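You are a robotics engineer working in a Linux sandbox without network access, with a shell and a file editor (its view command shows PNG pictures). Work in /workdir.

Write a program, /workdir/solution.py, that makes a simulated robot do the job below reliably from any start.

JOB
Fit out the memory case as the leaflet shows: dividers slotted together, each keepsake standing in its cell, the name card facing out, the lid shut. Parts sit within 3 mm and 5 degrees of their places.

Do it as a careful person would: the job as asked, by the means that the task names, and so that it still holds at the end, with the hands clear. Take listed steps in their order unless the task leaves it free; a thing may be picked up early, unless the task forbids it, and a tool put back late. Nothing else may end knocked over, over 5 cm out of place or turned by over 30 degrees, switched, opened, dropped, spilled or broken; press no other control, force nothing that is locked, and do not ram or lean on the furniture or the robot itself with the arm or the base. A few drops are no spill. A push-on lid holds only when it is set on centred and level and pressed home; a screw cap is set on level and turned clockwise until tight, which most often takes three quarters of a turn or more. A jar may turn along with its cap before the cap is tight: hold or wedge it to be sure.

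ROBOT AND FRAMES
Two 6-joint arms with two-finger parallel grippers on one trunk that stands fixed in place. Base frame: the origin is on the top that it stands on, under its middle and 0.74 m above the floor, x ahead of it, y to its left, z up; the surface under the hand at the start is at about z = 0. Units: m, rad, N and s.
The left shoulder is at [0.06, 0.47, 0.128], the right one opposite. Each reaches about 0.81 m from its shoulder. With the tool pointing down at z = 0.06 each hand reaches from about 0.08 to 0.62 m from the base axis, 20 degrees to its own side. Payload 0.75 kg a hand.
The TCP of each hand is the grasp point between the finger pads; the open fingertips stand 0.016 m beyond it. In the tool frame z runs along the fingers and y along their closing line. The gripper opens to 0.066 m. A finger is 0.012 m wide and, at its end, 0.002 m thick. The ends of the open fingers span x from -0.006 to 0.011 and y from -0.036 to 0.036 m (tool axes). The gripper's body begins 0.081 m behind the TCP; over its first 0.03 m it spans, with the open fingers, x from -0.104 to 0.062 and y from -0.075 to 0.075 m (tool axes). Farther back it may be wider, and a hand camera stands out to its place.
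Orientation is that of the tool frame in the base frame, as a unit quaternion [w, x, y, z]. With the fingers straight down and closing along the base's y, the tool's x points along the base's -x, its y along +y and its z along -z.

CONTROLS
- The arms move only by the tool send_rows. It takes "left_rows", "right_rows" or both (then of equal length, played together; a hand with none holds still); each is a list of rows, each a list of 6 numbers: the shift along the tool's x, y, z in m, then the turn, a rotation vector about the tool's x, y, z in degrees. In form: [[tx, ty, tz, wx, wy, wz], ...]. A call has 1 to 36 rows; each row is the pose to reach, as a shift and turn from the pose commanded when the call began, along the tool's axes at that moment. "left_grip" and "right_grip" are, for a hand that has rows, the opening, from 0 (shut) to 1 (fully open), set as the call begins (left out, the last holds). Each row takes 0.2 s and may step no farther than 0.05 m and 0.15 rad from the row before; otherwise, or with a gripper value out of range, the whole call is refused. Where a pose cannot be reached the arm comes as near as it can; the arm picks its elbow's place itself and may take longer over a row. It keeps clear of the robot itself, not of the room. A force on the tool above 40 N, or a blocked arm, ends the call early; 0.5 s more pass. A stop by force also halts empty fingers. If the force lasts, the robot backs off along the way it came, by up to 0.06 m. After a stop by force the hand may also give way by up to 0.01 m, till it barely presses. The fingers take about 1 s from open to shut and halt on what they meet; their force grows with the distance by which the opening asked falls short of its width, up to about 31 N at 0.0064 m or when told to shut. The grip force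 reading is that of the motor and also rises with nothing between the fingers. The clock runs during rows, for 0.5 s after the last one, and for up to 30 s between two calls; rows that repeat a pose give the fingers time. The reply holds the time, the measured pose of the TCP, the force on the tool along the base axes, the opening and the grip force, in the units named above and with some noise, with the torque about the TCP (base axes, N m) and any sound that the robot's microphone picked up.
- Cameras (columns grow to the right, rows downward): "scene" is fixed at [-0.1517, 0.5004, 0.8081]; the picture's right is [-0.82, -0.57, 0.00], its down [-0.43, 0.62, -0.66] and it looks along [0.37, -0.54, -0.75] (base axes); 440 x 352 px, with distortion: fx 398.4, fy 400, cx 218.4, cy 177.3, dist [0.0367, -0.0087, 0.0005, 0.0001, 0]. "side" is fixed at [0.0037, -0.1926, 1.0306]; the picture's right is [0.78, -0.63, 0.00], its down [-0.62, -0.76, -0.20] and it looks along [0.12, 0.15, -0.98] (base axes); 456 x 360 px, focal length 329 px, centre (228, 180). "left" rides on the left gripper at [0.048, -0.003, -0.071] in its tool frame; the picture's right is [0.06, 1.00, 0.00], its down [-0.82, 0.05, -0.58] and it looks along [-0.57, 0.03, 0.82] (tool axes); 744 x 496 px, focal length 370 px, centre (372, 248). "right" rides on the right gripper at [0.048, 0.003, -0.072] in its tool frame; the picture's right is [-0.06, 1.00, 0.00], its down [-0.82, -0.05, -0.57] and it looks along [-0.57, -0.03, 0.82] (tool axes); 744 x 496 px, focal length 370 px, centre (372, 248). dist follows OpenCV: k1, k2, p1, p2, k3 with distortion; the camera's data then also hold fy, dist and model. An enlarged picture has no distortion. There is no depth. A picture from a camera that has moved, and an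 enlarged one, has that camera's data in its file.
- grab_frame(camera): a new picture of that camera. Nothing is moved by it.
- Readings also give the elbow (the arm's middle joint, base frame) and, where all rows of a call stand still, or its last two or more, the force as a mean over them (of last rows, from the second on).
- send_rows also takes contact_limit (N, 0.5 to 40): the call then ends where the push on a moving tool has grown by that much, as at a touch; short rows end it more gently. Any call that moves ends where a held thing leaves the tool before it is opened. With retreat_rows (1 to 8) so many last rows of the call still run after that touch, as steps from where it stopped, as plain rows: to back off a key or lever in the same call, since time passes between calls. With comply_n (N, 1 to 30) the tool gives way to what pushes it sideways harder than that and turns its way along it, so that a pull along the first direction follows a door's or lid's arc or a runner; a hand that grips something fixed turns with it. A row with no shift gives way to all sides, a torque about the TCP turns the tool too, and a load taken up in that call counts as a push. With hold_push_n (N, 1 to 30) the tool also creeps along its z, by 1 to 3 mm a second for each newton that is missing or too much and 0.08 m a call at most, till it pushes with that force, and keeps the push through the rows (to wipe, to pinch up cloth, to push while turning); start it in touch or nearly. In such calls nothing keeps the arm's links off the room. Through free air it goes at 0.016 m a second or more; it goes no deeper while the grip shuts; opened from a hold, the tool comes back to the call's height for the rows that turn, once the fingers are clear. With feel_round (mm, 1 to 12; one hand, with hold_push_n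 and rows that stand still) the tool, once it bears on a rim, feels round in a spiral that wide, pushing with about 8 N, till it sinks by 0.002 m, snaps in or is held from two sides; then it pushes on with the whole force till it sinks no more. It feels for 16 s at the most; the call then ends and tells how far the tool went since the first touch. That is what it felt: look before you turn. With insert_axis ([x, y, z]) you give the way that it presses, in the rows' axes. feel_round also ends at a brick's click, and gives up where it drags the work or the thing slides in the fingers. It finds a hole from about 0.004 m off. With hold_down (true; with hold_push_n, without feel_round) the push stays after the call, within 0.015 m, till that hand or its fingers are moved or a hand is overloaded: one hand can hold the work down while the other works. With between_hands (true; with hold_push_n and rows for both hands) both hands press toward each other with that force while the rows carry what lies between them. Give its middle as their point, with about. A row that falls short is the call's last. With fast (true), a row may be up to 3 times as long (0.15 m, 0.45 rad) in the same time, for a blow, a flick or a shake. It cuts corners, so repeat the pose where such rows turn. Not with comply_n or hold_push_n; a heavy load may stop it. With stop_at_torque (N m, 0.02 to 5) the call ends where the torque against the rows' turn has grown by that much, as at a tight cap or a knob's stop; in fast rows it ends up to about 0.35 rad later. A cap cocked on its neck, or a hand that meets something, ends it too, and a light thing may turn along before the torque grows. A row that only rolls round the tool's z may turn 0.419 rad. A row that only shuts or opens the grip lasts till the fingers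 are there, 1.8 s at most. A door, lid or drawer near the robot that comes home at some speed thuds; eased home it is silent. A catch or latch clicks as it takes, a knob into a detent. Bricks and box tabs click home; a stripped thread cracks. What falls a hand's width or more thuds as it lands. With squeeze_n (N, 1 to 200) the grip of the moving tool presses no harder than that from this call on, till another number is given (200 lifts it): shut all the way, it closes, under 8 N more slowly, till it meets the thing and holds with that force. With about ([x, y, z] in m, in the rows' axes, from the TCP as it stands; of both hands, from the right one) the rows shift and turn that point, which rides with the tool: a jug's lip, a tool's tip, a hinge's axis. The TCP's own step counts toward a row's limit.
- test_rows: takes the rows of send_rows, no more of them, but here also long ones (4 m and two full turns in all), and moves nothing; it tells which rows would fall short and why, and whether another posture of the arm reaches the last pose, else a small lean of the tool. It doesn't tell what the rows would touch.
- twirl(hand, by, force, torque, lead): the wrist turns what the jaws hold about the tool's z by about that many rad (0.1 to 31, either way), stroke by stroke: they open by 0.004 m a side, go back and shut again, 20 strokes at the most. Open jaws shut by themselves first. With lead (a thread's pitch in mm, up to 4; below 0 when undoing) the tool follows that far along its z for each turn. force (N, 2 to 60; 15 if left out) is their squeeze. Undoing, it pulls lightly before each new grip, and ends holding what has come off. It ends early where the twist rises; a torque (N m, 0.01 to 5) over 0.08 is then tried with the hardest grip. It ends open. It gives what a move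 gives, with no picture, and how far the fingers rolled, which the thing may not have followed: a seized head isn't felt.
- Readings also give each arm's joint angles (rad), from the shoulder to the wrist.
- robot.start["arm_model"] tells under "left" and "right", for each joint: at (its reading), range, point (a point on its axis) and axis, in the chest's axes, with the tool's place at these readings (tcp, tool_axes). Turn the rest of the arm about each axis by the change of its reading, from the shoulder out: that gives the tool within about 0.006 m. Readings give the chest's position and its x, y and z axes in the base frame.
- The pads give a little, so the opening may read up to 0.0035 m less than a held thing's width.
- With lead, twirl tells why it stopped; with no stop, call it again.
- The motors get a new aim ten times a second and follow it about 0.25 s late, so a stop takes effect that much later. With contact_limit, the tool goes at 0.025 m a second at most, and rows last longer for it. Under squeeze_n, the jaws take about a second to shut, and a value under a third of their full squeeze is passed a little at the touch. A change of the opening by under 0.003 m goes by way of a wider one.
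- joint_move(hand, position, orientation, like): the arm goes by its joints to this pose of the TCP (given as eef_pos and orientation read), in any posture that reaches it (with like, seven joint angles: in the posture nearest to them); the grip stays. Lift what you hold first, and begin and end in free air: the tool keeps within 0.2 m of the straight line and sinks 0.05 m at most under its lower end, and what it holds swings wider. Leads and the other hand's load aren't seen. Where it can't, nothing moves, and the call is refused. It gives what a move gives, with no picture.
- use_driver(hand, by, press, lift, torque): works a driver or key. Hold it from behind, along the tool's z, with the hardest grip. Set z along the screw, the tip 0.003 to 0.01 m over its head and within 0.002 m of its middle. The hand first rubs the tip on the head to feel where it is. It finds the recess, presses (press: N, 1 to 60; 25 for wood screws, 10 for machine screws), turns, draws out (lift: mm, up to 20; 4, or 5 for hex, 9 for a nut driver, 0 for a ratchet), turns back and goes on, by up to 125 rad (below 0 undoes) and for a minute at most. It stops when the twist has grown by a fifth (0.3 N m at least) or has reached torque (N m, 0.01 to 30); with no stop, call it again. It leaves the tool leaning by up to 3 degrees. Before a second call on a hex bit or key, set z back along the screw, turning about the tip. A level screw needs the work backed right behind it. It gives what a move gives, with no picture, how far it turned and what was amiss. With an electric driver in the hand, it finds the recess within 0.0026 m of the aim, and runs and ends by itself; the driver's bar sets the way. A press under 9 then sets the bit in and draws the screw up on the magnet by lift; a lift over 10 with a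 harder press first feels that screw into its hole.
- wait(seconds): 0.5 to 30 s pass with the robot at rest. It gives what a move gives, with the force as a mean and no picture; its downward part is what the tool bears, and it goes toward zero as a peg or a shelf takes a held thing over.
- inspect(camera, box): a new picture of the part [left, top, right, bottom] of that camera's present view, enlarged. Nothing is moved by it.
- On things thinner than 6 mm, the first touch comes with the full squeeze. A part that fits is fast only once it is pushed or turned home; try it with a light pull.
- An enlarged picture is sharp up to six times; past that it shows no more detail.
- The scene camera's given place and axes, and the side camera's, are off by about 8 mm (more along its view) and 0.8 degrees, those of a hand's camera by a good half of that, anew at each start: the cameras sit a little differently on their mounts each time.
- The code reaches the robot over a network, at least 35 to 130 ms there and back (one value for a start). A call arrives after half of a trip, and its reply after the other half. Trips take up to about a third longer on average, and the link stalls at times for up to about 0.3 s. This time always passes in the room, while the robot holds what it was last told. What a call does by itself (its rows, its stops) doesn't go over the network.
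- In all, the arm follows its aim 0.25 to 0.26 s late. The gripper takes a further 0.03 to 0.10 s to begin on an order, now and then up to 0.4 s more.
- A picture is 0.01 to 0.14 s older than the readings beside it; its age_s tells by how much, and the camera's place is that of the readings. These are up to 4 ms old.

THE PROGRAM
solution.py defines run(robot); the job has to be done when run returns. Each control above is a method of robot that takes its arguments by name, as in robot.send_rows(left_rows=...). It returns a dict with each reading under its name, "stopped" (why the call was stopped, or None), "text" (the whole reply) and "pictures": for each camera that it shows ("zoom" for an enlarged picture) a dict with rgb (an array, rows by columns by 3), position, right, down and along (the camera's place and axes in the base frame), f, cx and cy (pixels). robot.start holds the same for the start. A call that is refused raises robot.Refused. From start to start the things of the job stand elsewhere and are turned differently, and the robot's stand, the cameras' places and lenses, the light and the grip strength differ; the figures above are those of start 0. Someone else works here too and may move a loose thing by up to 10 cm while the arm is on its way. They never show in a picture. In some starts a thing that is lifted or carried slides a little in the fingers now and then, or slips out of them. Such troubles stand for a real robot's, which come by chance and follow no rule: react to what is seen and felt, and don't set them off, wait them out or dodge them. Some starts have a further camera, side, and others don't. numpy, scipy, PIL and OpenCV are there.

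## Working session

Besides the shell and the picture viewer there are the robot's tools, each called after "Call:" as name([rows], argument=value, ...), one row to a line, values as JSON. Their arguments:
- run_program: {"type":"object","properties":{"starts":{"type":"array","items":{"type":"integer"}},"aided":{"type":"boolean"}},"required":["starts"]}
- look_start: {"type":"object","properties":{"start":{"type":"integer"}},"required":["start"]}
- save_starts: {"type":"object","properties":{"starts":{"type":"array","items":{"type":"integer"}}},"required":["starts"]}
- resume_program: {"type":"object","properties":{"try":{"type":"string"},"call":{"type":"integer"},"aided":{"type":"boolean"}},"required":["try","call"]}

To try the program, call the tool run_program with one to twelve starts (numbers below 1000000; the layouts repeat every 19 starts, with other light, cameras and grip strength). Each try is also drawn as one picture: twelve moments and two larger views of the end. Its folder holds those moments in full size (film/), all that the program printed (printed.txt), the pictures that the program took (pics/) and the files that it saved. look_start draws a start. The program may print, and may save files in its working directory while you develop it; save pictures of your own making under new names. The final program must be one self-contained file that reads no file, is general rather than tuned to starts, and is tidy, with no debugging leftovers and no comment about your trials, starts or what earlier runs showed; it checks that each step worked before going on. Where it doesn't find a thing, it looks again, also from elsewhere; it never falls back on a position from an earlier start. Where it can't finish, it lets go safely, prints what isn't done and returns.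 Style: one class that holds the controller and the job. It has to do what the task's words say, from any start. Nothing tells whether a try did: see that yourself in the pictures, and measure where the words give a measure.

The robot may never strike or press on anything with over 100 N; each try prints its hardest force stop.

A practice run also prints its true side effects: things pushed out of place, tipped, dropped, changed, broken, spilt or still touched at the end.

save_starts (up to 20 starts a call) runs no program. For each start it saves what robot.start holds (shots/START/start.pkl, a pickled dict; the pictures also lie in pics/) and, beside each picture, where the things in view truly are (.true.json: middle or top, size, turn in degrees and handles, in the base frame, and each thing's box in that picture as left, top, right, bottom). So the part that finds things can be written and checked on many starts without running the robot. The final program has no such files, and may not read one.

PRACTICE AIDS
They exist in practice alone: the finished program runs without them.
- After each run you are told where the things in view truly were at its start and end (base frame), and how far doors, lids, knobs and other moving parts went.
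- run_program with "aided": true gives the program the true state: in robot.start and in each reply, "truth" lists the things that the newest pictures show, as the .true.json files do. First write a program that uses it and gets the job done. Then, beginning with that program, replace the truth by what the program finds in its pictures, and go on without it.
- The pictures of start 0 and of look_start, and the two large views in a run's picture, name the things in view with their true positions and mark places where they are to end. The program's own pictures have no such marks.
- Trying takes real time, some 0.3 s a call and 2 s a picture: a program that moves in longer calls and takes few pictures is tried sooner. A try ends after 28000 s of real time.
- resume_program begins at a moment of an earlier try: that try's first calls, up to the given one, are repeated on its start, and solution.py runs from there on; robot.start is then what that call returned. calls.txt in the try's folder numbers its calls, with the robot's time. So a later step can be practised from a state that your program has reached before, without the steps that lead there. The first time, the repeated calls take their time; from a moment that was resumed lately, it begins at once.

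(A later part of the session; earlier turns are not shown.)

```bash
cd /workdir && ls && wc -l src/*.py && ls runs | tail -8
```

```text
build.py
pics
runs
shots
solution.py
src
start0
tmp
   100 src/10_head.py
   226 src/20_models.py
   362 src/30_arms.py
   373 src/40_vision.py
   321 src/45_things.py
    37 src/47_take.py
   224 src/50_parts.py
   113 src/60_keepsakes.py
    62 src/70_lid.py
    46 src/80_job.py
     4 src/90_tail.py
  1868 total
022_start36
023_start20
023_start21
023_start22
024_start1014
024_start4000
025_start25
025_start38
```

```bash
cd /workdir && cat src/10_head.py src/20_models.py
```

```text
"""Fit out the memory case: dividers, keepsakes, name card and lid, in the leaflet's order.

Every picture is matched against a model of the board and its parts. That gives the true
pose of each hand (the motors' readings are off by millimetres) and of each part. While one
hand sets a tight part in, the other watches it. Poses are 4 x 4 matrices in the base frame;
a small change of a pose is a 6-vector: a shift of its origin and a turn about that origin.
"""
import functools
import itertools
from types import SimpleNamespace as NS

import cv2
import numpy as np
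from scipy.linalg import block_diag
from scipy.ndimage import gaussian_filter1d
from scipy.spatial.transform import Rotation

MM = 0.001
DEG = np.pi / 180
HANDS = ("left", "right")
OTHER = {"left": "right", "right": "left"}


class Trouble(Exception):
    """A step did not work out."""


# ---------------------------------------------------------------- poses

def pose(p=(0, 0, 0), R=np.eye(3)):
    T = np.eye(4)
    T[:3, :3], T[:3, 3] = R, p
    return T


def inv(T):
    return pose(-T[:3, :3].T @ T[:3, 3], T[:3, :3].T)


def apply(T, P):
    return np.asarray(P) @ T[:3, :3].T + T[:3, 3]


def rot(w):
    return cv2.Rodrigues(np.array(w, float))[0]


def turn(w):
    return pose(R=rot(w))


def at(x, y, z, yaw=0):
    """A level pose, from millimetres and degrees."""
    return pose(np.array([x, y, z]) * MM, rot([0, 0, yaw * DEG]))


def nudge(T, d, about=None):
    c = T[:3, 3] if about is None else about
    R = rot(d[3:])
    return pose(c + R @ (T[:3, 3] - c) + d[:3], R @ T[:3, :3])


def raised(T, dz):
    return pose((0, 0, dz)) @ T


def delta(A, B):
    """The change that takes pose B to pose A."""
    return np.r_[A[:3, 3] - B[:3, 3], Rotation.from_matrix(A[:3, :3] @ B[:3, :3].T).as_rotvec()]


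def lever(r):
    """Carries a change of pose over to the point that lies r from its origin."""
    A = np.eye(6)
    A[:3, 3:] = np.cross(r, np.eye(3))
    return A


def spread(shift, angle, axes=np.eye(4)):
    """A covariance of a pose, from millimetres and degrees along the axes of a pose."""
    root = block_diag(axes[:3, :3], axes[:3, :3]) * np.r_[np.ones(3) * shift * MM, np.ones(3) * angle * DEG]
    return root @ root.T


def heading(T):
    return np.arctan2(T[1, 0], T[0, 0])


def swung(T, p, axis):
    """The pose at p whose z is axis, turned from T no more than that needs."""
    w = np.cross(T[:3, 2], axis) + 1e-9 * T[:3, 0]
    return pose(p, rot(w / np.linalg.norm(w) * np.arctan2(np.linalg.norm(w), T[:3, 2] @ axis)) @ T[:3, :3])


def tool(p, yaw, pitch=0, roll=0):
    """Fingers down, the camera looking towards yaw; pitch swings the fingers that way (degrees)."""
    R = Rotation.from_euler("ZYX", [yaw, -pitch, roll], degrees=True).as_matrix()
    return pose(p, R @ np.diag([-1.0, 1, -1]))


# ---------------------------------------------------------------- models, in millimetres

TABLE, MAT, WALNUT, LINING = (190, 186, 180), (84, 109, 84), (100, 77, 62), (190, 182, 165)
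BEECH, PLY, TEAL, PAPER, BRASS = (160, 138, 105), (192, 168, 129), (98, 154, 150), (235, 235, 235), (190, 140, 45)
# The paints of loose things: mean and spread of log brightness, log red to green, log blue to green and log roughness.
PAINTS = {
    "red": ((-0.7, 0.9, -0.07, -3.2), (0.45, 0.18, 0.06, 1.2)),
    "white": ((-0.2, 0.05, -0.04, -2.6), (0.35, 0.06, 0.04, 1.2)),
    "dial": ((-0.02, 0.04, -0.04, -3.1), (0.22, 0.03, 0.03, 1.0)),
    "black": ((-1.35, 0.05, -0.03, -2.6), (0.4, 0.15, 0.1, 0.9)),
    "brass": ((-0.65, 0.17, -0.52, -2.5), (0.55, 0.13, 0.22, 0.7)),
    "sand": ((-0.85, 0.09, -0.24, -2.6), (0.35, 0.06, 0.08, 0.45)),
    "glass": ((-0.35, -0.08, -0.03, -3.0), (0.35, 0.035, 0.04, 0.8)),
    "cork": ((-0.45, 0.25, -0.35, -3.6), (0.3, 0.05, 0.06, 1.1)),
    "lilac": ((-0.35, 0.09, 0.11, -2.8), (0.4, 0.045, 0.05, 0.45)),
    "granite": ((-0.35, 0.01, -0.01, -2.65), (0.4, 0.03, 0.03, 0.45)),
    "orange": ((-0.6, 0.57, -0.64, -3.4), (0.3, 0.08, 0.12, 1.0)),
    "navy": ((-1.3, -0.21, 0.35, -3.2), (0.35, 0.1, 0.09, 0.6)),
    "blue": ((-0.58, -0.37, 0.48, -3.9), (0.3, 0.06, 0.06, 1.0)),
    "brown": ((-1.3, 0.27, -0.31, -2.75), (0.35, 0.06, 0.08, 0.4)),
    "pine": ((-2.05, -0.12, -0.16, -3.1), (0.35, 0.16, 0.11, 0.9)),
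    "moss": ((-1.6, -0.4, -0.33, -2.8), (0.35, 0.12, 0.1, 0.9)),
    "green": ((-0.62, -0.47, -0.38, -4.0), (0.28, 0.085, 0.07, 0.9)),
    "ply": ((-0.5, 0.16, -0.29, -3.4), (0.45, 0.05, 0.065, 1.0)),
    "teal": ((-0.65, -0.43, -0.03, -3.5), (0.5, 0.05, 0.05, 1.1)),
    "cream": ((-0.1, 0.05, -0.1, -3.0), (0.4, 0.03, 0.04, 1.2)),
    "kraft": ((-0.25, 0.14, -0.22, -4.0), (0.35, 0.03, 0.04, 0.8)),
    "sea": ((-0.5, -0.38, 0.2, -3.8), (0.4, 0.06, 0.07, 1.0)),
    "walnut": ((-0.8, 0.23, -0.19, -3.3), (0.4, 0.05, 0.08, 0.7)),
    "charcoal": ((-1.15, 0.03, 0.01, -3.7), (0.3, 0.04, 0.04, 0.8)),
    "gold": ((-0.1, 0.17, -0.53, -4.2), (0.35, 0.07, 0.14, 0.7)),
}
# What paints that are in the shade on a standing thing look like when it lies and the light falls on them.
LIT = {"pine": "charcoal", "moss": "green", "brass": "gold"}
MAT_X, MAT_Y, MAT_Z = (-114.8, 184.3), (-374.5, 384.6), 6.0
FLOOR_Z, RIM_Z = 11.3, 49.8
SIGNS = (-1, 1)
# The grid on which the table is mapped from above.
CELL = 5
GROUND = np.dstack(np.meshgrid(np.arange(-300, 900, CELL), np.arange(-800, 800, CELL), indexing="ij")) * MM


def shape(boxes, lines=(), printed=False, level=None):
    """Boxes (colour, x, y, z ranges) and pale ruled lines, with points along their edges: all, or those at one level."""
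    lo = np.array([[min(r) for r in b[1:]] for b in boxes]) * MM
    hi = np.array([[max(r) for r in b[1:]] for b in boxes]) * MM
    edges = [(np.array(a) * MM, np.array(b) * MM, np.zeros((2, 3))) for a, b in lines]
    for corners in np.stack([lo, hi], 1)[(hi - lo).max(1) < 1]:
        for k, i, j in ((0, 1, 2), (1, 2, 0), (2, 0, 1)):
            for u, v in ((0, 0), (0, 1), (1, 0), (1, 1)):
                a = corners[0].copy()
                a[i], a[j] = corners[u, i], corners[v, j]
                b = a.copy()
                b[k] = corners[1, k]
                if b[k] - a[k] > 4.5 * MM and (level is None or a[2] == level * MM):
                    edges.append((a, b, np.eye(3)[[i, j]] * [[2 * u - 1], [2 * v - 1]]))
    line = np.unique([np.where(a == b, a, 9) for a, b, _ in edges], axis=0, return_inverse=True)[1].ravel()
    count = [max(int(np.linalg.norm(b - a) / MM), 3) for a, b, _ in edges]
    edge = np.repeat(np.arange(len(edges)), count)
    step = np.array([(b - a) / n for (a, b, _), n in zip(edges, count)])[edge]
    points = np.array([e[0] for e in edges])[edge] + step * np.concatenate([np.arange(n) + 0.5 for n in count])[:, None]
    return NS(lo=lo, hi=hi, colour=np.array([b[0] for b in boxes], float), points=points, step=step,
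              edge=line[edge], faces=np.array([e[2] for e in edges])[edge], ruled=edge < len(lines), printed=printed,
              radius=0, middle=(lo.min(0) + hi.max(0)) / 2, half=(hi.max(0) - lo.min(0)) / 2)


def board_shape():
    """The table, the walls, and the mat with its stops and stands. The origin is on the table, under the case's middle."""
    boxes = [(TABLE, (-2000, 2000), (-2000, 2000), (-10, 0)), (MAT, MAT_X, MAT_Y, (0, MAT_Z)),
             (TABLE, (420, 2000), (-2000, 2000), (0, 900)), (TABLE, (-2000, 2000), (-2000, -640), (0, 900))]
    for s in SIGNS:
        for t in SIGNS:
            boxes += [(BEECH, (t * 85, t * 90), (s * 87, s * 120), (6, 13.7)),
                      (BEECH, (t * 57, t * 90), (s * 115, s * 120), (6, 13.7))]
        boxes += [(BEECH, (x + s * 2.6, x + s * 7.5), (y - 10, y + 10), (6, 17.7))
                  for x in (-80, -33) for y in (190.1, 330.1, -175, -285)]
        boxes += [(BEECH, (20 + s * 1.6, 20 + s * 6.5), (-205, -185), (6, 17.7))]
    lines = [((x, -368, 6), (x, 378, 6)) for x in -107.16 + 25.4 * np.arange(12)]
    lines += [((-108, y, 6), (178, y, 6)) for y in -364.35 + 25.4 * np.arange(30)]
    return shape(boxes, lines)


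def case_shape():
    boxes = [(LINING, (-76.1, 76.1), (-106.1, 106.1), (6, FLOOR_Z)),
             (BRASS, (-89.3, -83.9), (-26.5, 26.5), (10.3, 11.2)), (BRASS, (-89.3, -87.5), (-26.5, 26.5), (10.3, 14.8))]
    for s in SIGNS:
        boxes += [(WALNUT, (s * 76.1, s * 83.9), (-114, 114), (6, RIM_Z)),
                  (WALNUT, (-83.9, 83.9), (s * 106.1, s * 114), (6, RIM_Z)),
                  (BRASS, (-89.3, -83.9), (s * 26.5, s * 29.1), (10.3, 31.9)),
                  (BRASS, (-89.3, -87.5), (s * 21.4, s * 26.5), (10.3, 31.9))]
        boxes += [(WALNUT, (x + t * 2.7, x + t * 6.4), (s * 101.2, s * 106.1), (FLOOR_Z, 36.6))
                  for x in (-26, 26) for t in SIGNS]
    return shape(boxes)


def painted(form, *boxes):
    """Gives a form a fine and a rough skin over boxes (paint, x, y, z ranges)."""
    form.fine, form.rough = (box_skin(boxes, spacing * MM) for spacing in (2, 5))
    return form


def box_skin(boxes, spacing):
    """Points spread over the outside of boxes, with their paints and their normals, whose length is their area."""
    corners = np.sort([box[1:] for box in boxes], 2).transpose(0, 2, 1) * MM
    points, normals, kinds = [], [], []
    for box, (lo, hi), k, side in ((b, c, k, s) for b, c in zip(boxes, corners) for k in range(3) for s in SIGNS):
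        count = np.where(np.arange(3) == k, 1, np.ceil((hi - lo) / spacing))
        cells = np.array(list(np.ndindex(*count.astype(int))))
        P = lo + (cells + 0.1 + 0.8 * (cells.sum(1)[:, None] * [0.382, 0.618, 0.755] % 1)) * (hi - lo) / count
        P[:, k] = hi[k] if side > 0 else lo[k]
        beyond = (P + np.eye(3)[k] * side * 0.1 * MM)[:, None]
        P = P[~((beyond > corners[:, 0]) & (beyond < corners[:, 1])).all(2).any(1)]
        points.append(P)
        normals += [np.eye(3)[k] * side * np.prod((hi - lo) / count) / (hi - lo)[k]] * len(P)
        kinds += [list(PAINTS).index(box[0])] * len(P)
    return NS(points=np.vstack(points), normals=np.array(normals), paint=np.array(kinds))


def divider_shape(colour, paint, half, slot, side):
    """A strip along y, about its middle, with two slots in its upper (side 1) or lower half."""
    spans = (-half, -slot - 2.4), (-slot + 2.4, slot - 2.4), (slot + 2.4, half)
    boxes = [((-2, 2), (-half, half), (-15 * side, 0))] + [((-2, 2), y, (0, 15 * side)) for y in spans]
    return painted(shape([(colour, *box) for box in boxes]), *[(paint, *box) for box in boxes])


def round_shape(tip, foot, *bands):
    """A thing that is round about its upright axis, to be held with the fingertips at the height tip.

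    foot is the radius of its base. Each band is a paint and the points (radius, height) that its outline runs through.
    """
    outline = np.array([(0, 0), (foot, 0)] + [point for band in bands for point in band[1:]], float) * MM
    paints = [list(PAINTS).index(band[0]) for band in bands for _ in band[1:]]
    radius, height = outline.max(0)
    form = shape([(TABLE, (-radius / MM, radius / MM), (-radius / MM, radius / MM), (0, height / MM))])
    vars(form).update(outline=outline, radius=radius, height=height, foot=foot * MM, tip=tip * MM,
                      width=2 * np.interp(np.linspace(tip * MM, height, 60), *outline.T[::-1]).max())
    form.fine, form.rough = (skin(outline, paints[:1] + paints, spacing * MM) for spacing in (1.1, 4))
    form.leaning = np.array([leaning(form.fine.points, tilt * DEG) for tilt in range(42, -1, -1)])
    return form


def leaning(points, tilt):
    """How far out from the mat's edge, and how high, a thing's base is when it rests on that edge with this tilt."""
    x, _, z = (points @ rot([0, tilt, 0]).T).T
    return -x[z - z.min() < MAT_Z * MM].min(), -z.min(), tilt


def skin(outline, paints, spacing):
    """Points spread over a round surface, with their paints and their normals, whose length is their area."""
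    points, normals, kinds = [], [], []
    for a, b, paint in zip(outline, outline[1:], paints):
        rings = int(np.linalg.norm(b - a) / spacing) + 1
        for r, z in a + np.outer(np.arange(rings) + 0.5, b - a) / rings:
            count = int(2 * np.pi * r / spacing) + 3
            out = np.exp(1j * (np.arange(count) * 2 * np.pi / count + len(points)))
            (dr, dz), arc = (b - a) / rings, 2 * np.pi * r / count
            points.append(np.c_[r * out.real, r * out.imag, np.full(count, z)])
            normals.append(np.c_[dz * out.real, dz * out.imag, np.full(count, -dr)] * arc)
            kinds += [paint] * count
    return NS(points=np.vstack(points), normals=np.vstack(normals), paint=np.array(kinds))


# Flat parts: their shape, where they wait on the board and where they belong in the case.
LONG, SHORT = divider_shape(PLY, "ply", 105.4, 36, 1), divider_shape(TEAL, "teal", 75.4, 26, -1)
CARD = painted(shape([(PAPER, (-1, 1), (-25, 25), (-16, 16))], printed=True), ("sea", (-1, 0), (-25, 25), (-16, -8)),
               ("cream", (-1, 0), (-25, 25), (-8, 16)), ("kraft", (0, 1), (-25, 25), (-16, 16)))
# The lid's frame, knob and lip, about the middle of its underside.
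FRAME = [box for s in SIGNS for box in (((s * 68, s * 84), (-114, 114), (6.3, 13.2)), ((-68, 68), (s * 98, s * 114), (6.3, 13.2)))]
LIP = [box for s in SIGNS for box in (((s * 71, s * 75), (-105, 105), (0, 6.3)), ((-71, 71), (s * 101, s * 105), (0, 6.3)))]
KNOB = (-11, 11), (-11, 11), (9.5, 30.5)
LID = painted(shape([(WALNUT, *box) for box in FRAME] + [(BRASS, *KNOB)], level=13.2),
              *[("walnut", *box) for box in FRAME + LIP], ("brass", *KNOB))
PARTS = {
    "far long divider": (LONG, at(-33, 260.1, 21), at(26, 0, FLOOR_Z + 15)),
    "near long divider": (LONG, at(-80, 260.1, 21), at(-26, 0, FLOOR_Z + 15)),
    "left short divider": (SHORT, at(-33, -230, 21), at(0, 36, FLOOR_Z + 15, 90)),
    "right short divider": (SHORT, at(-80, -230, 21), at(0, -36, FLOOR_Z + 15, 90)),
    "name card": (CARD, at(20, -195, 22), at(-85.7, 0, FLOOR_Z + 16)),
}

# Keepsakes in the leaflet's order: their shape and the middle of their cell.
KEEPSAKES = {
    "lighthouse": (round_shape(9.5, 12.2, ("red", (11.2, 4.5)), ("white", (10.3, 10)), ("red", (9.4, 15)), ("white", (8.7, 19.8)),
                               ("black", (10.2, 19.8), (10.2, 21.4), (6, 21.4)), ("brass", (6, 25.6)),
                               ("red", (7.9, 25.8), (0, 31.2))), at(52, 72, FLOOR_Z)),
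    "sand jar": (round_shape(6, 13.2, ("sand", (13.2, 15.2)), ("glass", (13.2, 18.7), (8, 23), (8.8, 24.7), (7.2, 24.7)),
                             ("cork", (7.9, 30.7), (0, 30.7))), at(52, 0, FLOOR_Z)),
    "shell": (round_shape(5.5, 9, ("lilac", (14.5, 3), (17.3, 8.5), (16, 15), (11, 20), (4, 22), (0, 22))), at(52, -72, FLOOR_Z)),
    "compass": (round_shape(6, 17.3, ("brass", (17.3, 12.5), (15.5, 13.8), (14.4, 14)), ("dial", (0, 14))), at(0, 72, FLOOR_Z)),
    "pebble": (round_shape(5, 9, ("granite", (15.5, 3), (17.7, 8), (15.3, 14.4), (6, 18.8), (0, 18.8))), at(0, 0, FLOOR_Z)),
    "buoy": (round_shape(5.5, 8, ("orange", (13.5, 4), (14.5, 8)), ("white", (15.5, 8), (15.5, 12.5), (14.5, 12.5)),
                         ("orange", (12.7, 18.3), (3, 22.5)), ("black", (2.9, 30), (0, 30))), at(0, -72, FLOOR_Z)),
    "reel": (round_shape(8, 15.1, ("ply", (15.1, 2.8), (13.6, 2.8)), ("navy", (13.6, 23.2), (15.1, 23.2), (15.1, 26)),
                         ("blue", (0, 26))), at(-52, 72, FLOOR_Z)),
    "larch cone": (round_shape(5.5, 9.5, ("brown", (14.5, 4), (15, 10.3), (11.8, 20.7), (2, 31), (0, 31))), at(-52, 0, FLOOR_Z)),
    "film tub": (round_shape(12, 15.1, ("pine", (15.1, 24.3)), ("moss", (16.2, 24.3), (16.2, 29)), ("green", (0, 29))),
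                 at(-52, -72, FLOOR_Z)),
}
# The angles between the fingers and a keepsake's axis on its way to its cell or to a free spot, and the turns about that axis.
CELL_PITCHES = (0, 7, -7, 14, -14, 20, -20)
SPOT_PITCHES = CELL_PITCHES + tuple(s * pitch for pitch in range(25, 181, 5) for s in SIGNS)
ROUND_TURNS = np.array([at(0, 0, 0, yaw) for yaw in range(0, 360, 15)])
# Level places where a keepsake can be set down on its way, to be taken anew.
FREE_SPOTS = [(x, y, MAT_Z) for x in (145, 100) for y in (0, -50, 50, -170, -230)] + [(-56, -230, MAT_Z)] + [(-160, y, 0) for y in (0, -70, 70, -140)]

# A finger's outline as its camera sees it (tool frame, y outwards from the pad), and the camera's mount.
FINGER = np.array([[-18.63, 4.62, -33.88], [-0.81, -0.39, 14.96], [6.36, -0.33, 15.06],
                   [8.72, 1.09, 16.11], [14.78, 14.1, -13.88]]) * MM
MOUNT = {"left": pose((0.04745, -0.00266, -0.07186), rot([-0.48989, -0.46196, 1.45888])),
         "right": pose((0.04744, 0.00277, -0.07101), rot([-0.46912, -0.49831, 1.57474]))}
FULL_OPEN, CARRY_HEIGHT, HOVER = 0.066, 0.088, 45
# Balls (x, y, z, radius) along a finger's corners and round the rest of the gripper, in the tool frame.
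FINGER_HULL = np.vstack([tip + np.outer(np.r_[0:0.6:0.045, 0.7, 0.85, 1], np.subtract(root, tip)) for tip, root in (
    ([0, 1, 14, 1], [-26, 8, -52, 1]), ([0, 1, 14, 1], [-26, 29, -52, 1]), ([4, 1, 14, 1], [0, 29, -52, 1]),
    ([8, 1, 14, 1], [26, 8, -52, 1]), ([8, 1, 14, 1], [26, 29, -52, 1]))]) * MM
GRIPPER_HULL = np.array([[0, y, -88, 28] for y in (-56, -20, 20, 56)]
                        + [[-86, 0, -118, 34], [-50, 0, -122, 20], [55, 0, -82, 14], [0, 0, -140, 40]]) * MM
# The leaflet's stand leans back from just behind the board; spools of twine stand by the wall.
FIXTURES = {"leaflet": (shape([(PAPER, (0, 150), (-208, 208), (0, 320))]), at(207, 8, 0) @ turn([0, 30 * DEG, 0])),
            "spools": (shape([(BEECH, (-26, 26), (s * 529, s * 581), (0, 50)) for s in SIGNS]), at(350, 0, 0))}
# The leaflet's order, and where everything belongs in the case.
STEPS = [*list(PARTS)[:4], *KEEPSAKES, "name card", "lid"]
FORMS = {**{name: entry[0] for name, entry in {**PARTS, **KEEPSAKES}.items()}, "lid": LID}
SEATS = {**{name: entry[-1] for name, entry in {**PARTS, **KEEPSAKES}.items()}, "lid": at(0, 0, RIM_Z - 6.3)}
```

```bash
cd /workdir && cat src/30_arms.py
```

```text
class MemoryCaseJob:
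    """The controller and the job."""

    def __init__(self, robot):
        self.robot = robot
        self.now = robot.start
        self.random = np.random.default_rng(0)
        self.arms = {hand: self.make_arm(hand) for hand in HANDS}
        self.bodies = {}
        self.fallen = {}  # the last known pose of each thing that may now lie any way up

    # ------------------------------------------------------------ kinematics

    def make_arm(self, hand):
        start, joints = self.robot.start, [0, 1, 3, 4, 5, 6]
        model, chest = start["arm_model"][hand], np.array(start["chest position"])
        axis = np.array(model["axis"])[joints]
        tcp = pose(model["tcp"] + chest, Rotation.from_matrix(np.transpose(model["tool_axes"])).as_matrix())
        limits = np.array(model["range"])[joints]
        limits[2] = limits[2, 0] + 0.15, min(limits[2, 1], 2.76)  # the elbow stays off straight and off fully folded
        return NS(zero=np.array(model["at"])[joints], range=limits, joints=joints,
                  point=np.array(model["point"])[joints] + chest, axis=axis / np.linalg.norm(axis, axis=1)[:, None],
                  tcp=tcp, aim=tcp, grip=1.0, fixes=[], gain=None, held=None, mount=MOUNT[hand], tint=np.zeros(3, np.float32),
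                  sag=np.array([0, -7, 2, 0, 0, 0]) * 1e-3, stick=np.array([5, 11, 6, 1.5, 1.5, 3.5]) * 1e-3,
                  given_mount=inv(tcp) @ self.make_view(hand, start["pictures"][hand]).given)

    def forward(self, hand, q):
        """The tool's pose at joint angles q, and its Jacobian."""
        arm, R, p = self.arms[hand], np.eye(3), np.zeros(3)
        axes, points = np.zeros((6, 3)), np.zeros((6, 3))
        for i in range(6):
            axes[i], points[i] = R @ arm.axis[i], R @ arm.point[i] + p
            R = R @ rot(arm.axis[i] * (q[i] - arm.zero[i]))
            p = points[i] - R @ arm.point[i]
        T = pose(p, R) @ arm.tcp
        return T, np.vstack([np.cross(axes, T[:3, 3] - points).T, axes.T])

    def inverse(self, hand, T, q):
        """Joint angles near q that give the pose T, or None."""
        q = np.array(q, float)
        for _ in range(20):
            reached, J = self.forward(hand, q)
            error = delta(T, reached)
            if np.abs(error).max() < 1e-5:
                q[5] = np.angle(np.exp(1j * q[5]))
                return q
            step = np.linalg.solve(J.T @ J + 1e-5 * np.eye(6), J.T @ error)
            q += step * min(1, 0.6 / np.abs(step[:5]).max())
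        return None

    def joints_for(self, hand, goal):
        """The joint angles that the motors read when the tool truly is at goal, or None."""
        arm = self.arms[hand]
        wrist, shoulder = apply(goal @ inv(arm.tcp), arm.point[4]), arm.point[1]
        if np.linalg.norm(wrist - shoulder) > 0.63:
            return None
        swing = np.angle(complex(*(wrist - shoulder)[:2]) / complex(*(arm.point[4] - shoulder)[:2]))
        q = np.array([arm.zero[0] + arm.axis[0, 2] * swing, 0.3, 1.3, 0, 1.55, 0])
        reached, J = self.forward(hand, q)
        q[5] = delta(goal, reached)[3:] @ J[3:, 5]
        q = self.inverse(hand, pose(0.06 * (shoulder - wrist)) @ goal, q)
        for _ in range(2):
            q = None if q is None else self.inverse(hand, nudge(goal, -self.misreading(hand, q)[0]), q)
        return q

    def posture(self, hand, goal):
        """The same, if they leave room for corrections."""
        q = self.joints_for(hand, goal)
        low, high = self.arms[hand].range.T + [[0.1, 0.04, 0.25, 1.5, 2.03, 0.1], [-0.1, -0.04, -0.07, -1.5, -0.06, -0.1]]
        return q if q is not None and ((low < q) & (q < high)).all() else None

    def within_reach(self, hand, T):
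        """The pose T, drawn in towards the shoulder or out from it as far as the arm needs."""
        out = rot([0, 0, self.bearing(hand, T[:3, 3]) * DEG])[:, 0] * MM
        options = (pose(out * shift) @ T for shift in (0, -3, -6, -11, -20, 20, -40, 40, -70, 70))
        return next((P for P in options if self.posture(hand, P) is not None), T)

    def reading(self, hand):
        """The tool's pose and the joint angles as the motors read them."""
        w, x, y, z = self.now[hand + "_orientation"]
        T = pose(self.now[hand + "_eef_pos"], Rotation.from_quat([x, y, z, w]).as_matrix())
        q = np.array(self.now[hand + "_joint angles"])[self.arms[hand].joints]
        reached, J = self.forward(hand, q)
        A = J / np.repeat([0.1 * MM, 0.0006], 3)[:, None]
        b = delta(T, reached) / np.repeat([0.1 * MM, 0.0006], 3)
        q = q + np.linalg.solve(A.T @ A + np.eye(6) / 0.0006 ** 2, A.T @ b)
        return self.forward(hand, q)[0], q

    # ------------------------------------------------------------ true pose against read pose

    @staticmethod
    def kinship(A, B):
        """Prior covariance of the reading's error between two lists of postures."""
        apart = (((np.array([a.q for a in A])[:, None] - [b.q for b in B]) * [0.6, 1, 1, 1, 1, 0.15]) ** 2).sum(2)
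        joint = (np.array([15, 30, 30, 20, 30, 20]) ** 2
                 + np.array([3, 12, 12, 6, 10, 3]) ** 2 * np.exp(-apart / 2 / 1.0 ** 2)[..., None]
                 + np.array([0.7, 1, 1, 1.5, 1.5, 1.5]) ** 2 * np.exp(-np.sqrt(apart) / 0.15)[..., None]) * 1e-6
        K = np.einsum("aik,abk,bjk->aibj", [a.J for a in A], joint, [b.J for b in B], optimize=True)
        K += np.einsum("aik,kl,bjl->aibj", [a.base for a in A], spread(15, 1.2), [b.base for b in B], optimize=True)
        return K.reshape(6 * len(A), 6 * len(B))

    def station(self, hand, q):
        T, J = self.forward(hand, q)
        return NS(q=q, J=J, base=lever(T[:3, 3] - self.arms[hand].point[0]))

    def misreading(self, hand, q, doubt=False):
        """The change from the read to the true pose at q (a Gaussian process over the camera's fixes)."""
        arm, here = self.arms[hand], [self.station(hand, q)]
        if not arm.fixes:
            return np.zeros(6), self.kinship(here, here)
        K = self.kinship(here, arm.fixes)
        return K @ arm.weights, self.kinship(here, here) - K @ arm.gain @ K.T + spread(0.1, 0.03) if doubt else None

    def learn(self, hand, q, error, covariance):
        arm, fix = self.arms[hand], self.station(hand, q)
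        fix.error, fix.covariance = error, covariance + spread(0.1, 0.03)
        arm.fixes = [f for f in arm.fixes if np.abs(f.q - q).max() > 0.01][-90:] + [fix]
        arm.gain = np.linalg.inv(self.kinship(arm.fixes, arm.fixes) + block_diag(*[f.covariance for f in arm.fixes]))
        arm.weights = arm.gain @ np.concatenate([f.error for f in arm.fixes])

    def where(self, hand):
        """The tool's true pose."""
        T, q = self.reading(hand)
        return nudge(T, self.misreading(hand, q)[0])

    # ------------------------------------------------------------ motion

    def play(self, hand, aims, **options):
        """Runs commanded poses, one a row. False if the arm stopped short."""
        arm = self.arms[hand]
        for first in range(0, len(aims), 36):
            steps = [delta(inv(arm.aim) @ T, np.eye(4)) for T in aims[first:first + 36]]
            rows = [np.r_[d[:3], d[3:] / DEG].tolist() for d in steps]
            self.now = self.robot.send_rows(**{hand + "_rows": rows}, **options)
            short = bool(self.now["stopped"]) or "out of reach" in self.now["text"]
            arm.aim = self.reading(hand)[0] if short else aims[first:first + 36][-1]
            for holder in (h for h in HANDS if self.arms[h].held):
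                self.check_hold(holder)
            if short:
                return False
        return True

    def check_hold(self, hand):
        """Takes the held thing along in the model, or gives it up if it has left the fingers."""
        arm, body = self.arms[hand], self.bodies[self.arms[hand].held]
        body.T = self.where(hand) @ body.grasp
        if "left the tool" in (self.now["stopped"] or "") or self.now[hand + "_opening"] < 0.4 * body.width:
            name, arm.held = arm.held, None
            self.lose(name)
            raise Trouble(f"the {name} slipped out of the fingers")

    def take_hold(self, hand, name, hold, width):
        """Shuts the fingers on a thing that is about that wide, which centres it between them."""
        body = self.bodies[name]
        found = self.set_grip(hand, 0, squeeze_n=15 if name in KEEPSAKES else 200)
        if not max(width - 7 * MM, 0.15 * width) < found < width + 4 * MM:
            if not self.arms[OTHER[hand]].held:
                self.lose(name)
            raise Trouble(f"the {name} is not between the fingers")
        body.grasp = inv(self.where(hand)) @ body.T
        body.grasp[1, 3] -= apply(body.grasp, hold[:3, 3])[1]
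        body.width, body.sure, body.seat = found, False, None
        self.arms[hand].held, self.arms[OTHER[hand]].held = name, None

    def release(self, hand, width, away=(0, 0, 0.05)):
        """Opens to the given width, moves clear and opens fully. Fingers that open against something draw back first."""
        self.arms[hand].held = None
        reached = self.set_grip(hand, width, squeeze_n=200)
        if reached < width - 1 * MM:
            self.set_grip(hand, reached - 2.2 * MM)
        self.move(hand, self.within_reach(hand, pose(away) @ self.where(hand)), speed=0.012, free=False)
        self.set_grip(hand, FULL_OPEN)
        self.bodies["case"].doubt = self.case_play()

    def route(self, hand, goals, speed):
        """Joint angles along straight lines through true poses, easing in and out; speed is in m a row."""
        a, qa = self.reading(hand)
        path = [qa]
        for goal in goals:
            qb = self.joints_for(hand, goal)
            if qb is None:
                raise Trouble(f"the {hand} hand cannot reach there")
            b = self.forward(hand, qb)[0]
            count = int(max(np.linalg.norm(b[:3, 3] - a[:3, 3]) / speed, np.abs(qb - qa)[[0, 5]].max() / 0.16,
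                            np.linalg.norm(delta(b, a)[3:]) / 0.1)) + 1
            share = np.arange(1, count + 1) / count
            for s in share - 0.25 * np.sin(2 * np.pi * share) / (2 * np.pi):
                between = pose(a[:3, 3] + s * (b[:3, 3] - a[:3, 3]), self.forward(hand, qa + s * (qb - qa))[0][:3, :3])
                q = self.inverse(hand, between, path[-1])
                path.append(qa + s * (qb - qa) if q is None else q)
            a, qa = b, qb

    def follow(self, hand, path, free=True, **options):
        """Leads the joints along a path, aiming ahead of each by its friction; in free air, learns that friction."""
        arm, aims = self.arms[hand], []
        way = np.clip(np.diff(path, axis=0) / 0.0015, -1, 1)
        lead = path[1:] + arm.sag + way * arm.stick
        for q in lead:
            last = aims[-1] if aims else arm.aim
            d = delta(self.forward(hand, q)[0], last)
            count = int(max(np.linalg.norm(d[:3]) / 0.049, np.linalg.norm(d[3:]) / 0.148)) + 1
            aims += [nudge(last, d * (i + 1) / count) for i in range(count)]
        done = self.play(hand, aims, **options)
        if done and free:
            miss = np.clip(path[-1] - self.reading(hand)[1], -0.012, 0.012)
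            arm.sag = arm.sag + (0.45 if len(path) > 3 else 0.25) * miss
            arm.stick = np.clip(arm.stick + 0.12 * way[-1] * miss, 0.0005, 0.02)
        return done

    def move(self, hand, *goals, speed=0.034, **options):
        return self.follow(hand, self.route(hand, goals, speed), **options)

    def settle(self, hand, goal, within=0.7 * MM, tries=5, free=True):
        """Corrects in small steps until the tool is at goal."""
        for _ in range(tries):
            error = delta(goal, self.where(hand)) * [1, 1, 0.35, 0.04, 0.04, 0.04]
            if np.linalg.norm(error) < within:
                break
            self.move(hand, goal, free=free)

    def set_grip(self, hand, width, **options):
        arm = self.arms[hand]
        arm.grip = float(np.clip(width / FULL_OPEN, 0, 1))
        self.play(hand, [arm.aim], **{hand + "_grip": arm.grip}, **options)
        return self.now[hand + "_opening"]

    # ------------------------------------------------------------ keeping clear

    @staticmethod
    def gripper_hull(T, width):
        """Balls (x, y, z, radius) that stand for the fingers and the gripper."""
        balls = np.vstack([(FINGER_HULL + [0, width / 2, 0, 0]) * [1, s, 1, 1] for s in SIGNS] + [GRIPPER_HULL])
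        return np.c_[apply(T, balls[:, :3]), balls[:, 3]]

    def hull(self, hand, T, q, width):
        """The same with the forearm, the elbow and what the hand holds."""
        arm = self.arms[hand]
        elbow = arm.point[2]
        for i in (1, 0):
            elbow = rot(arm.axis[i] * (q[i] - arm.zero[i])) @ (elbow - arm.point[i]) + arm.point[i]
        forearm = np.linspace(apply(T, [0, 0, -0.2]), elbow, 7)
        return np.vstack([self.gripper_hull(T, width), np.c_[forearm, [0.045] * 6 + [0.085]], self.load_hull(hand, T)])

    def load_hull(self, hand, T):
        if not self.arms[hand].held:
            return np.zeros((0, 4))
        body = self.bodies[self.arms[hand].held]
        points = body.shape.rough.points[::len(body.shape.rough.points) // 120]
        return np.c_[apply(T @ body.grasp, points), np.full(len(points), MM)]

    def room(self, balls, ignore=()):
        """The least distance from the balls to the things on the table and to the robot's feet and post."""
        P, radius = balls[:, :3], balls[:, 3]

        def to_drum(Q, centre, r, top):
            return np.maximum(np.linalg.norm(Q[:, :2] - centre, axis=1) - r, Q[:, 2] - top)
        gaps = [to_drum(P, 0, 0.053, 0.09), to_drum(P, np.outer(P[:, 2] - 0.07, [-0.3, 0]), 0.035, 1)]
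        gaps += [to_drum(P, arm.point[0, :2], 0.112, 0.13) for arm in self.arms.values()]
        for name, body in self.bodies.items():
            s, Q = body.shape, apply(inv(body.T), P)
            if name in ignore:
                continue
            if s.radius:
                gaps.append(np.maximum(to_drum(Q, 0, s.radius, s.height), -Q[:, 2]))
            else:
                out = np.abs(Q[:, None] - (s.lo + s.hi) / 2) - (s.hi - s.lo) / 2
                gaps.append((np.linalg.norm(np.maximum(out, 0), axis=2) + np.minimum(out.max(2), 0)).min(1))
        return (np.min(gaps, 0) - radius).min()

    def apart(self, balls, others):
        return (np.linalg.norm(balls[:, None, :3] - others[:, :3], axis=2) - balls[:, 3:] - others[:, 3]).min()

    def strain(self, hand, poses, width=None, ignore=()):
        """How far the wrist rolls at these poses; infinite if one is out of reach or, with the fingers that wide, has no room."""
        rolls = []
        for T in poses:
            q = self.posture(hand, T)
            if q is None or width and self.room(self.hull(hand, T, q, width), ignore) < 0:
                return np.inf
            rolls.append(abs(q[5]))
        return max(rolls)

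    def present_hull(self, hand):
        return self.hull(hand, self.where(hand), self.reading(hand)[1], self.now[hand + "_opening"])

    def travel(self, hand, goal, height=0.095, speed=0.034):
        """Goes up to a safe height, across by the clearest of a few ways, and down to goal."""
        arm, here = self.arms[hand], self.where(hand)
        other, width = self.present_hull(OTHER[hand]), self.now[hand + "_opening"]
        first, last = ([self.within_reach(hand, raised(T, height - T[2, 3]))] * int(T[2, 3] < height - 0.004) for T in (here, goal))
        if np.linalg.norm(goal[:2, 3] - here[:2, 3]) < 0.012 and np.linalg.norm(delta(goal, here)[3:]) < 0.2:
            first = last = []
        half = self.forward(hand, self.route(hand, first + (last + [goal])[:1], 1)[[0, -1]].mean(0))[0]
        middle = (([here] + first)[-1] + (last + [goal])[0])[:3, 3] / 2
        front = np.r_[self.bodies["board"].T[0, 3], middle[1:]]
        best = None
        for via in (None, half[:3, 3], front, front + [0, 0, 0.06], front + [0.07, 0, 0.03], middle + [0, 0, 0.1], front + [-0.06, 0, 0.1]):
            try:
                path = self.route(hand, first + ([] if via is None else [self.within_reach(hand, pose(via, half[:3, :3]))]) + last + [goal], speed)
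            except Trouble:
                continue
            gap = 0.02 if ((path[1:] > arm.range[:, 0]) & (path[1:] < arm.range[:, 1])).all() else -1
            for q in path[1:-1]:
                T = nudge(self.forward(hand, q)[0], self.misreading(hand, q)[0])
                if min(np.linalg.norm(T[:2, 3] - end[:2, 3]) for end in (here, goal)) > 0.012:
                    balls = self.hull(hand, T, q, width)
                    gap = min(gap, self.room(balls, [arm.held]), self.apart(balls, other) - 0.01)
            if best is None or gap > best[0] + 0.002:
                best = gap, path
            if gap > 0.008:
                break
        if best is None or best[0] < -0.008 or not self.follow(hand, best[1]):
            raise Trouble(f"the {hand} hand has no clear way")

    def parking(self, hand):
        """The hand's place aside, in front of its own shoulder."""
        return tool(self.arms[hand].point[0] * [1, 0.96, 0] + [0.25, 0, 0.2], 0)

    def is_parked(self, hand):
        return np.linalg.norm(np.array(self.now[hand + "_eef_pos"]) - self.parking(hand)[:3, 3]) < 0.05

    def park(self, hand):
        if not self.is_parked(hand):
            self.travel(hand, self.parking(hand))

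    def viewpoint(self, hand, target, bearing, distance, height, rise=8):
        """The tool pose from which the camera sees target that many degrees beyond its picture's middle."""
        T = tool((0, 0, 0), bearing, np.arctan2(distance, height) / DEG - 35 - rise)
        camera = target + [-distance * np.cos(bearing * DEG), -distance * np.sin(bearing * DEG), height]
        return pose(camera - apply(T, self.arms[hand].mount[:3, 3]), T[:3, :3])

    def bearing(self, hand, point):
        """The direction from the hand's shoulder to a point, in degrees."""
        return np.angle(complex(*(point[:2] - self.arms[hand].point[0, :2])), deg=True)

    def vantage(self, hand, points, avoid, face=(0, 0, 0)):
        """A pose from which this hand sees the points between its fingers while the other hand fills the hulls in avoid.

        It looks as squarely as it can onto a face with the given normal.
        """
        view = self.make_view(hand, self.robot.start["pictures"][hand])
        blocked = cv2.dilate(self.finger_pixels(view, FULL_OPEN), np.ones((31, 31), np.uint8))
        target, options = points.mean(0), []
        natural = self.bearing(hand, target) * 0.8
        for bearing in natural + np.arange(-50, 51, 10):
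            for distance in np.arange(0.18, 0.4, 0.02):
                for height in (0.12, 0.15, 0.19, 0.23):
                    sight = np.array([distance * np.cos(bearing * DEG), distance * np.sin(bearing * DEG), -height])
                    length = np.linalg.norm(sight)
                    cost = length + abs(bearing - natural) / 700 - 0.4 * min(abs(sight @ face) / length, 0.65)
                    options.append((cost, bearing, distance, height))
        for _, bearing, distance, height in sorted(options):
            T = self.viewpoint(hand, target, bearing, distance, height, rise=4)
            if self.read_at(blocked, self.project(view, points, T @ self.arms[hand].mount)[0][None], 1).any():
                continue
            q = self.posture(hand, T)
            if q is not None:
                balls = self.hull(hand, T, q, FULL_OPEN)
                if self.room(balls) > 0.015 and self.apart(balls, np.vstack(avoid)) > 0.035:
                    return T
        raise Trouble(f"the {hand} hand finds no place to watch from")
```

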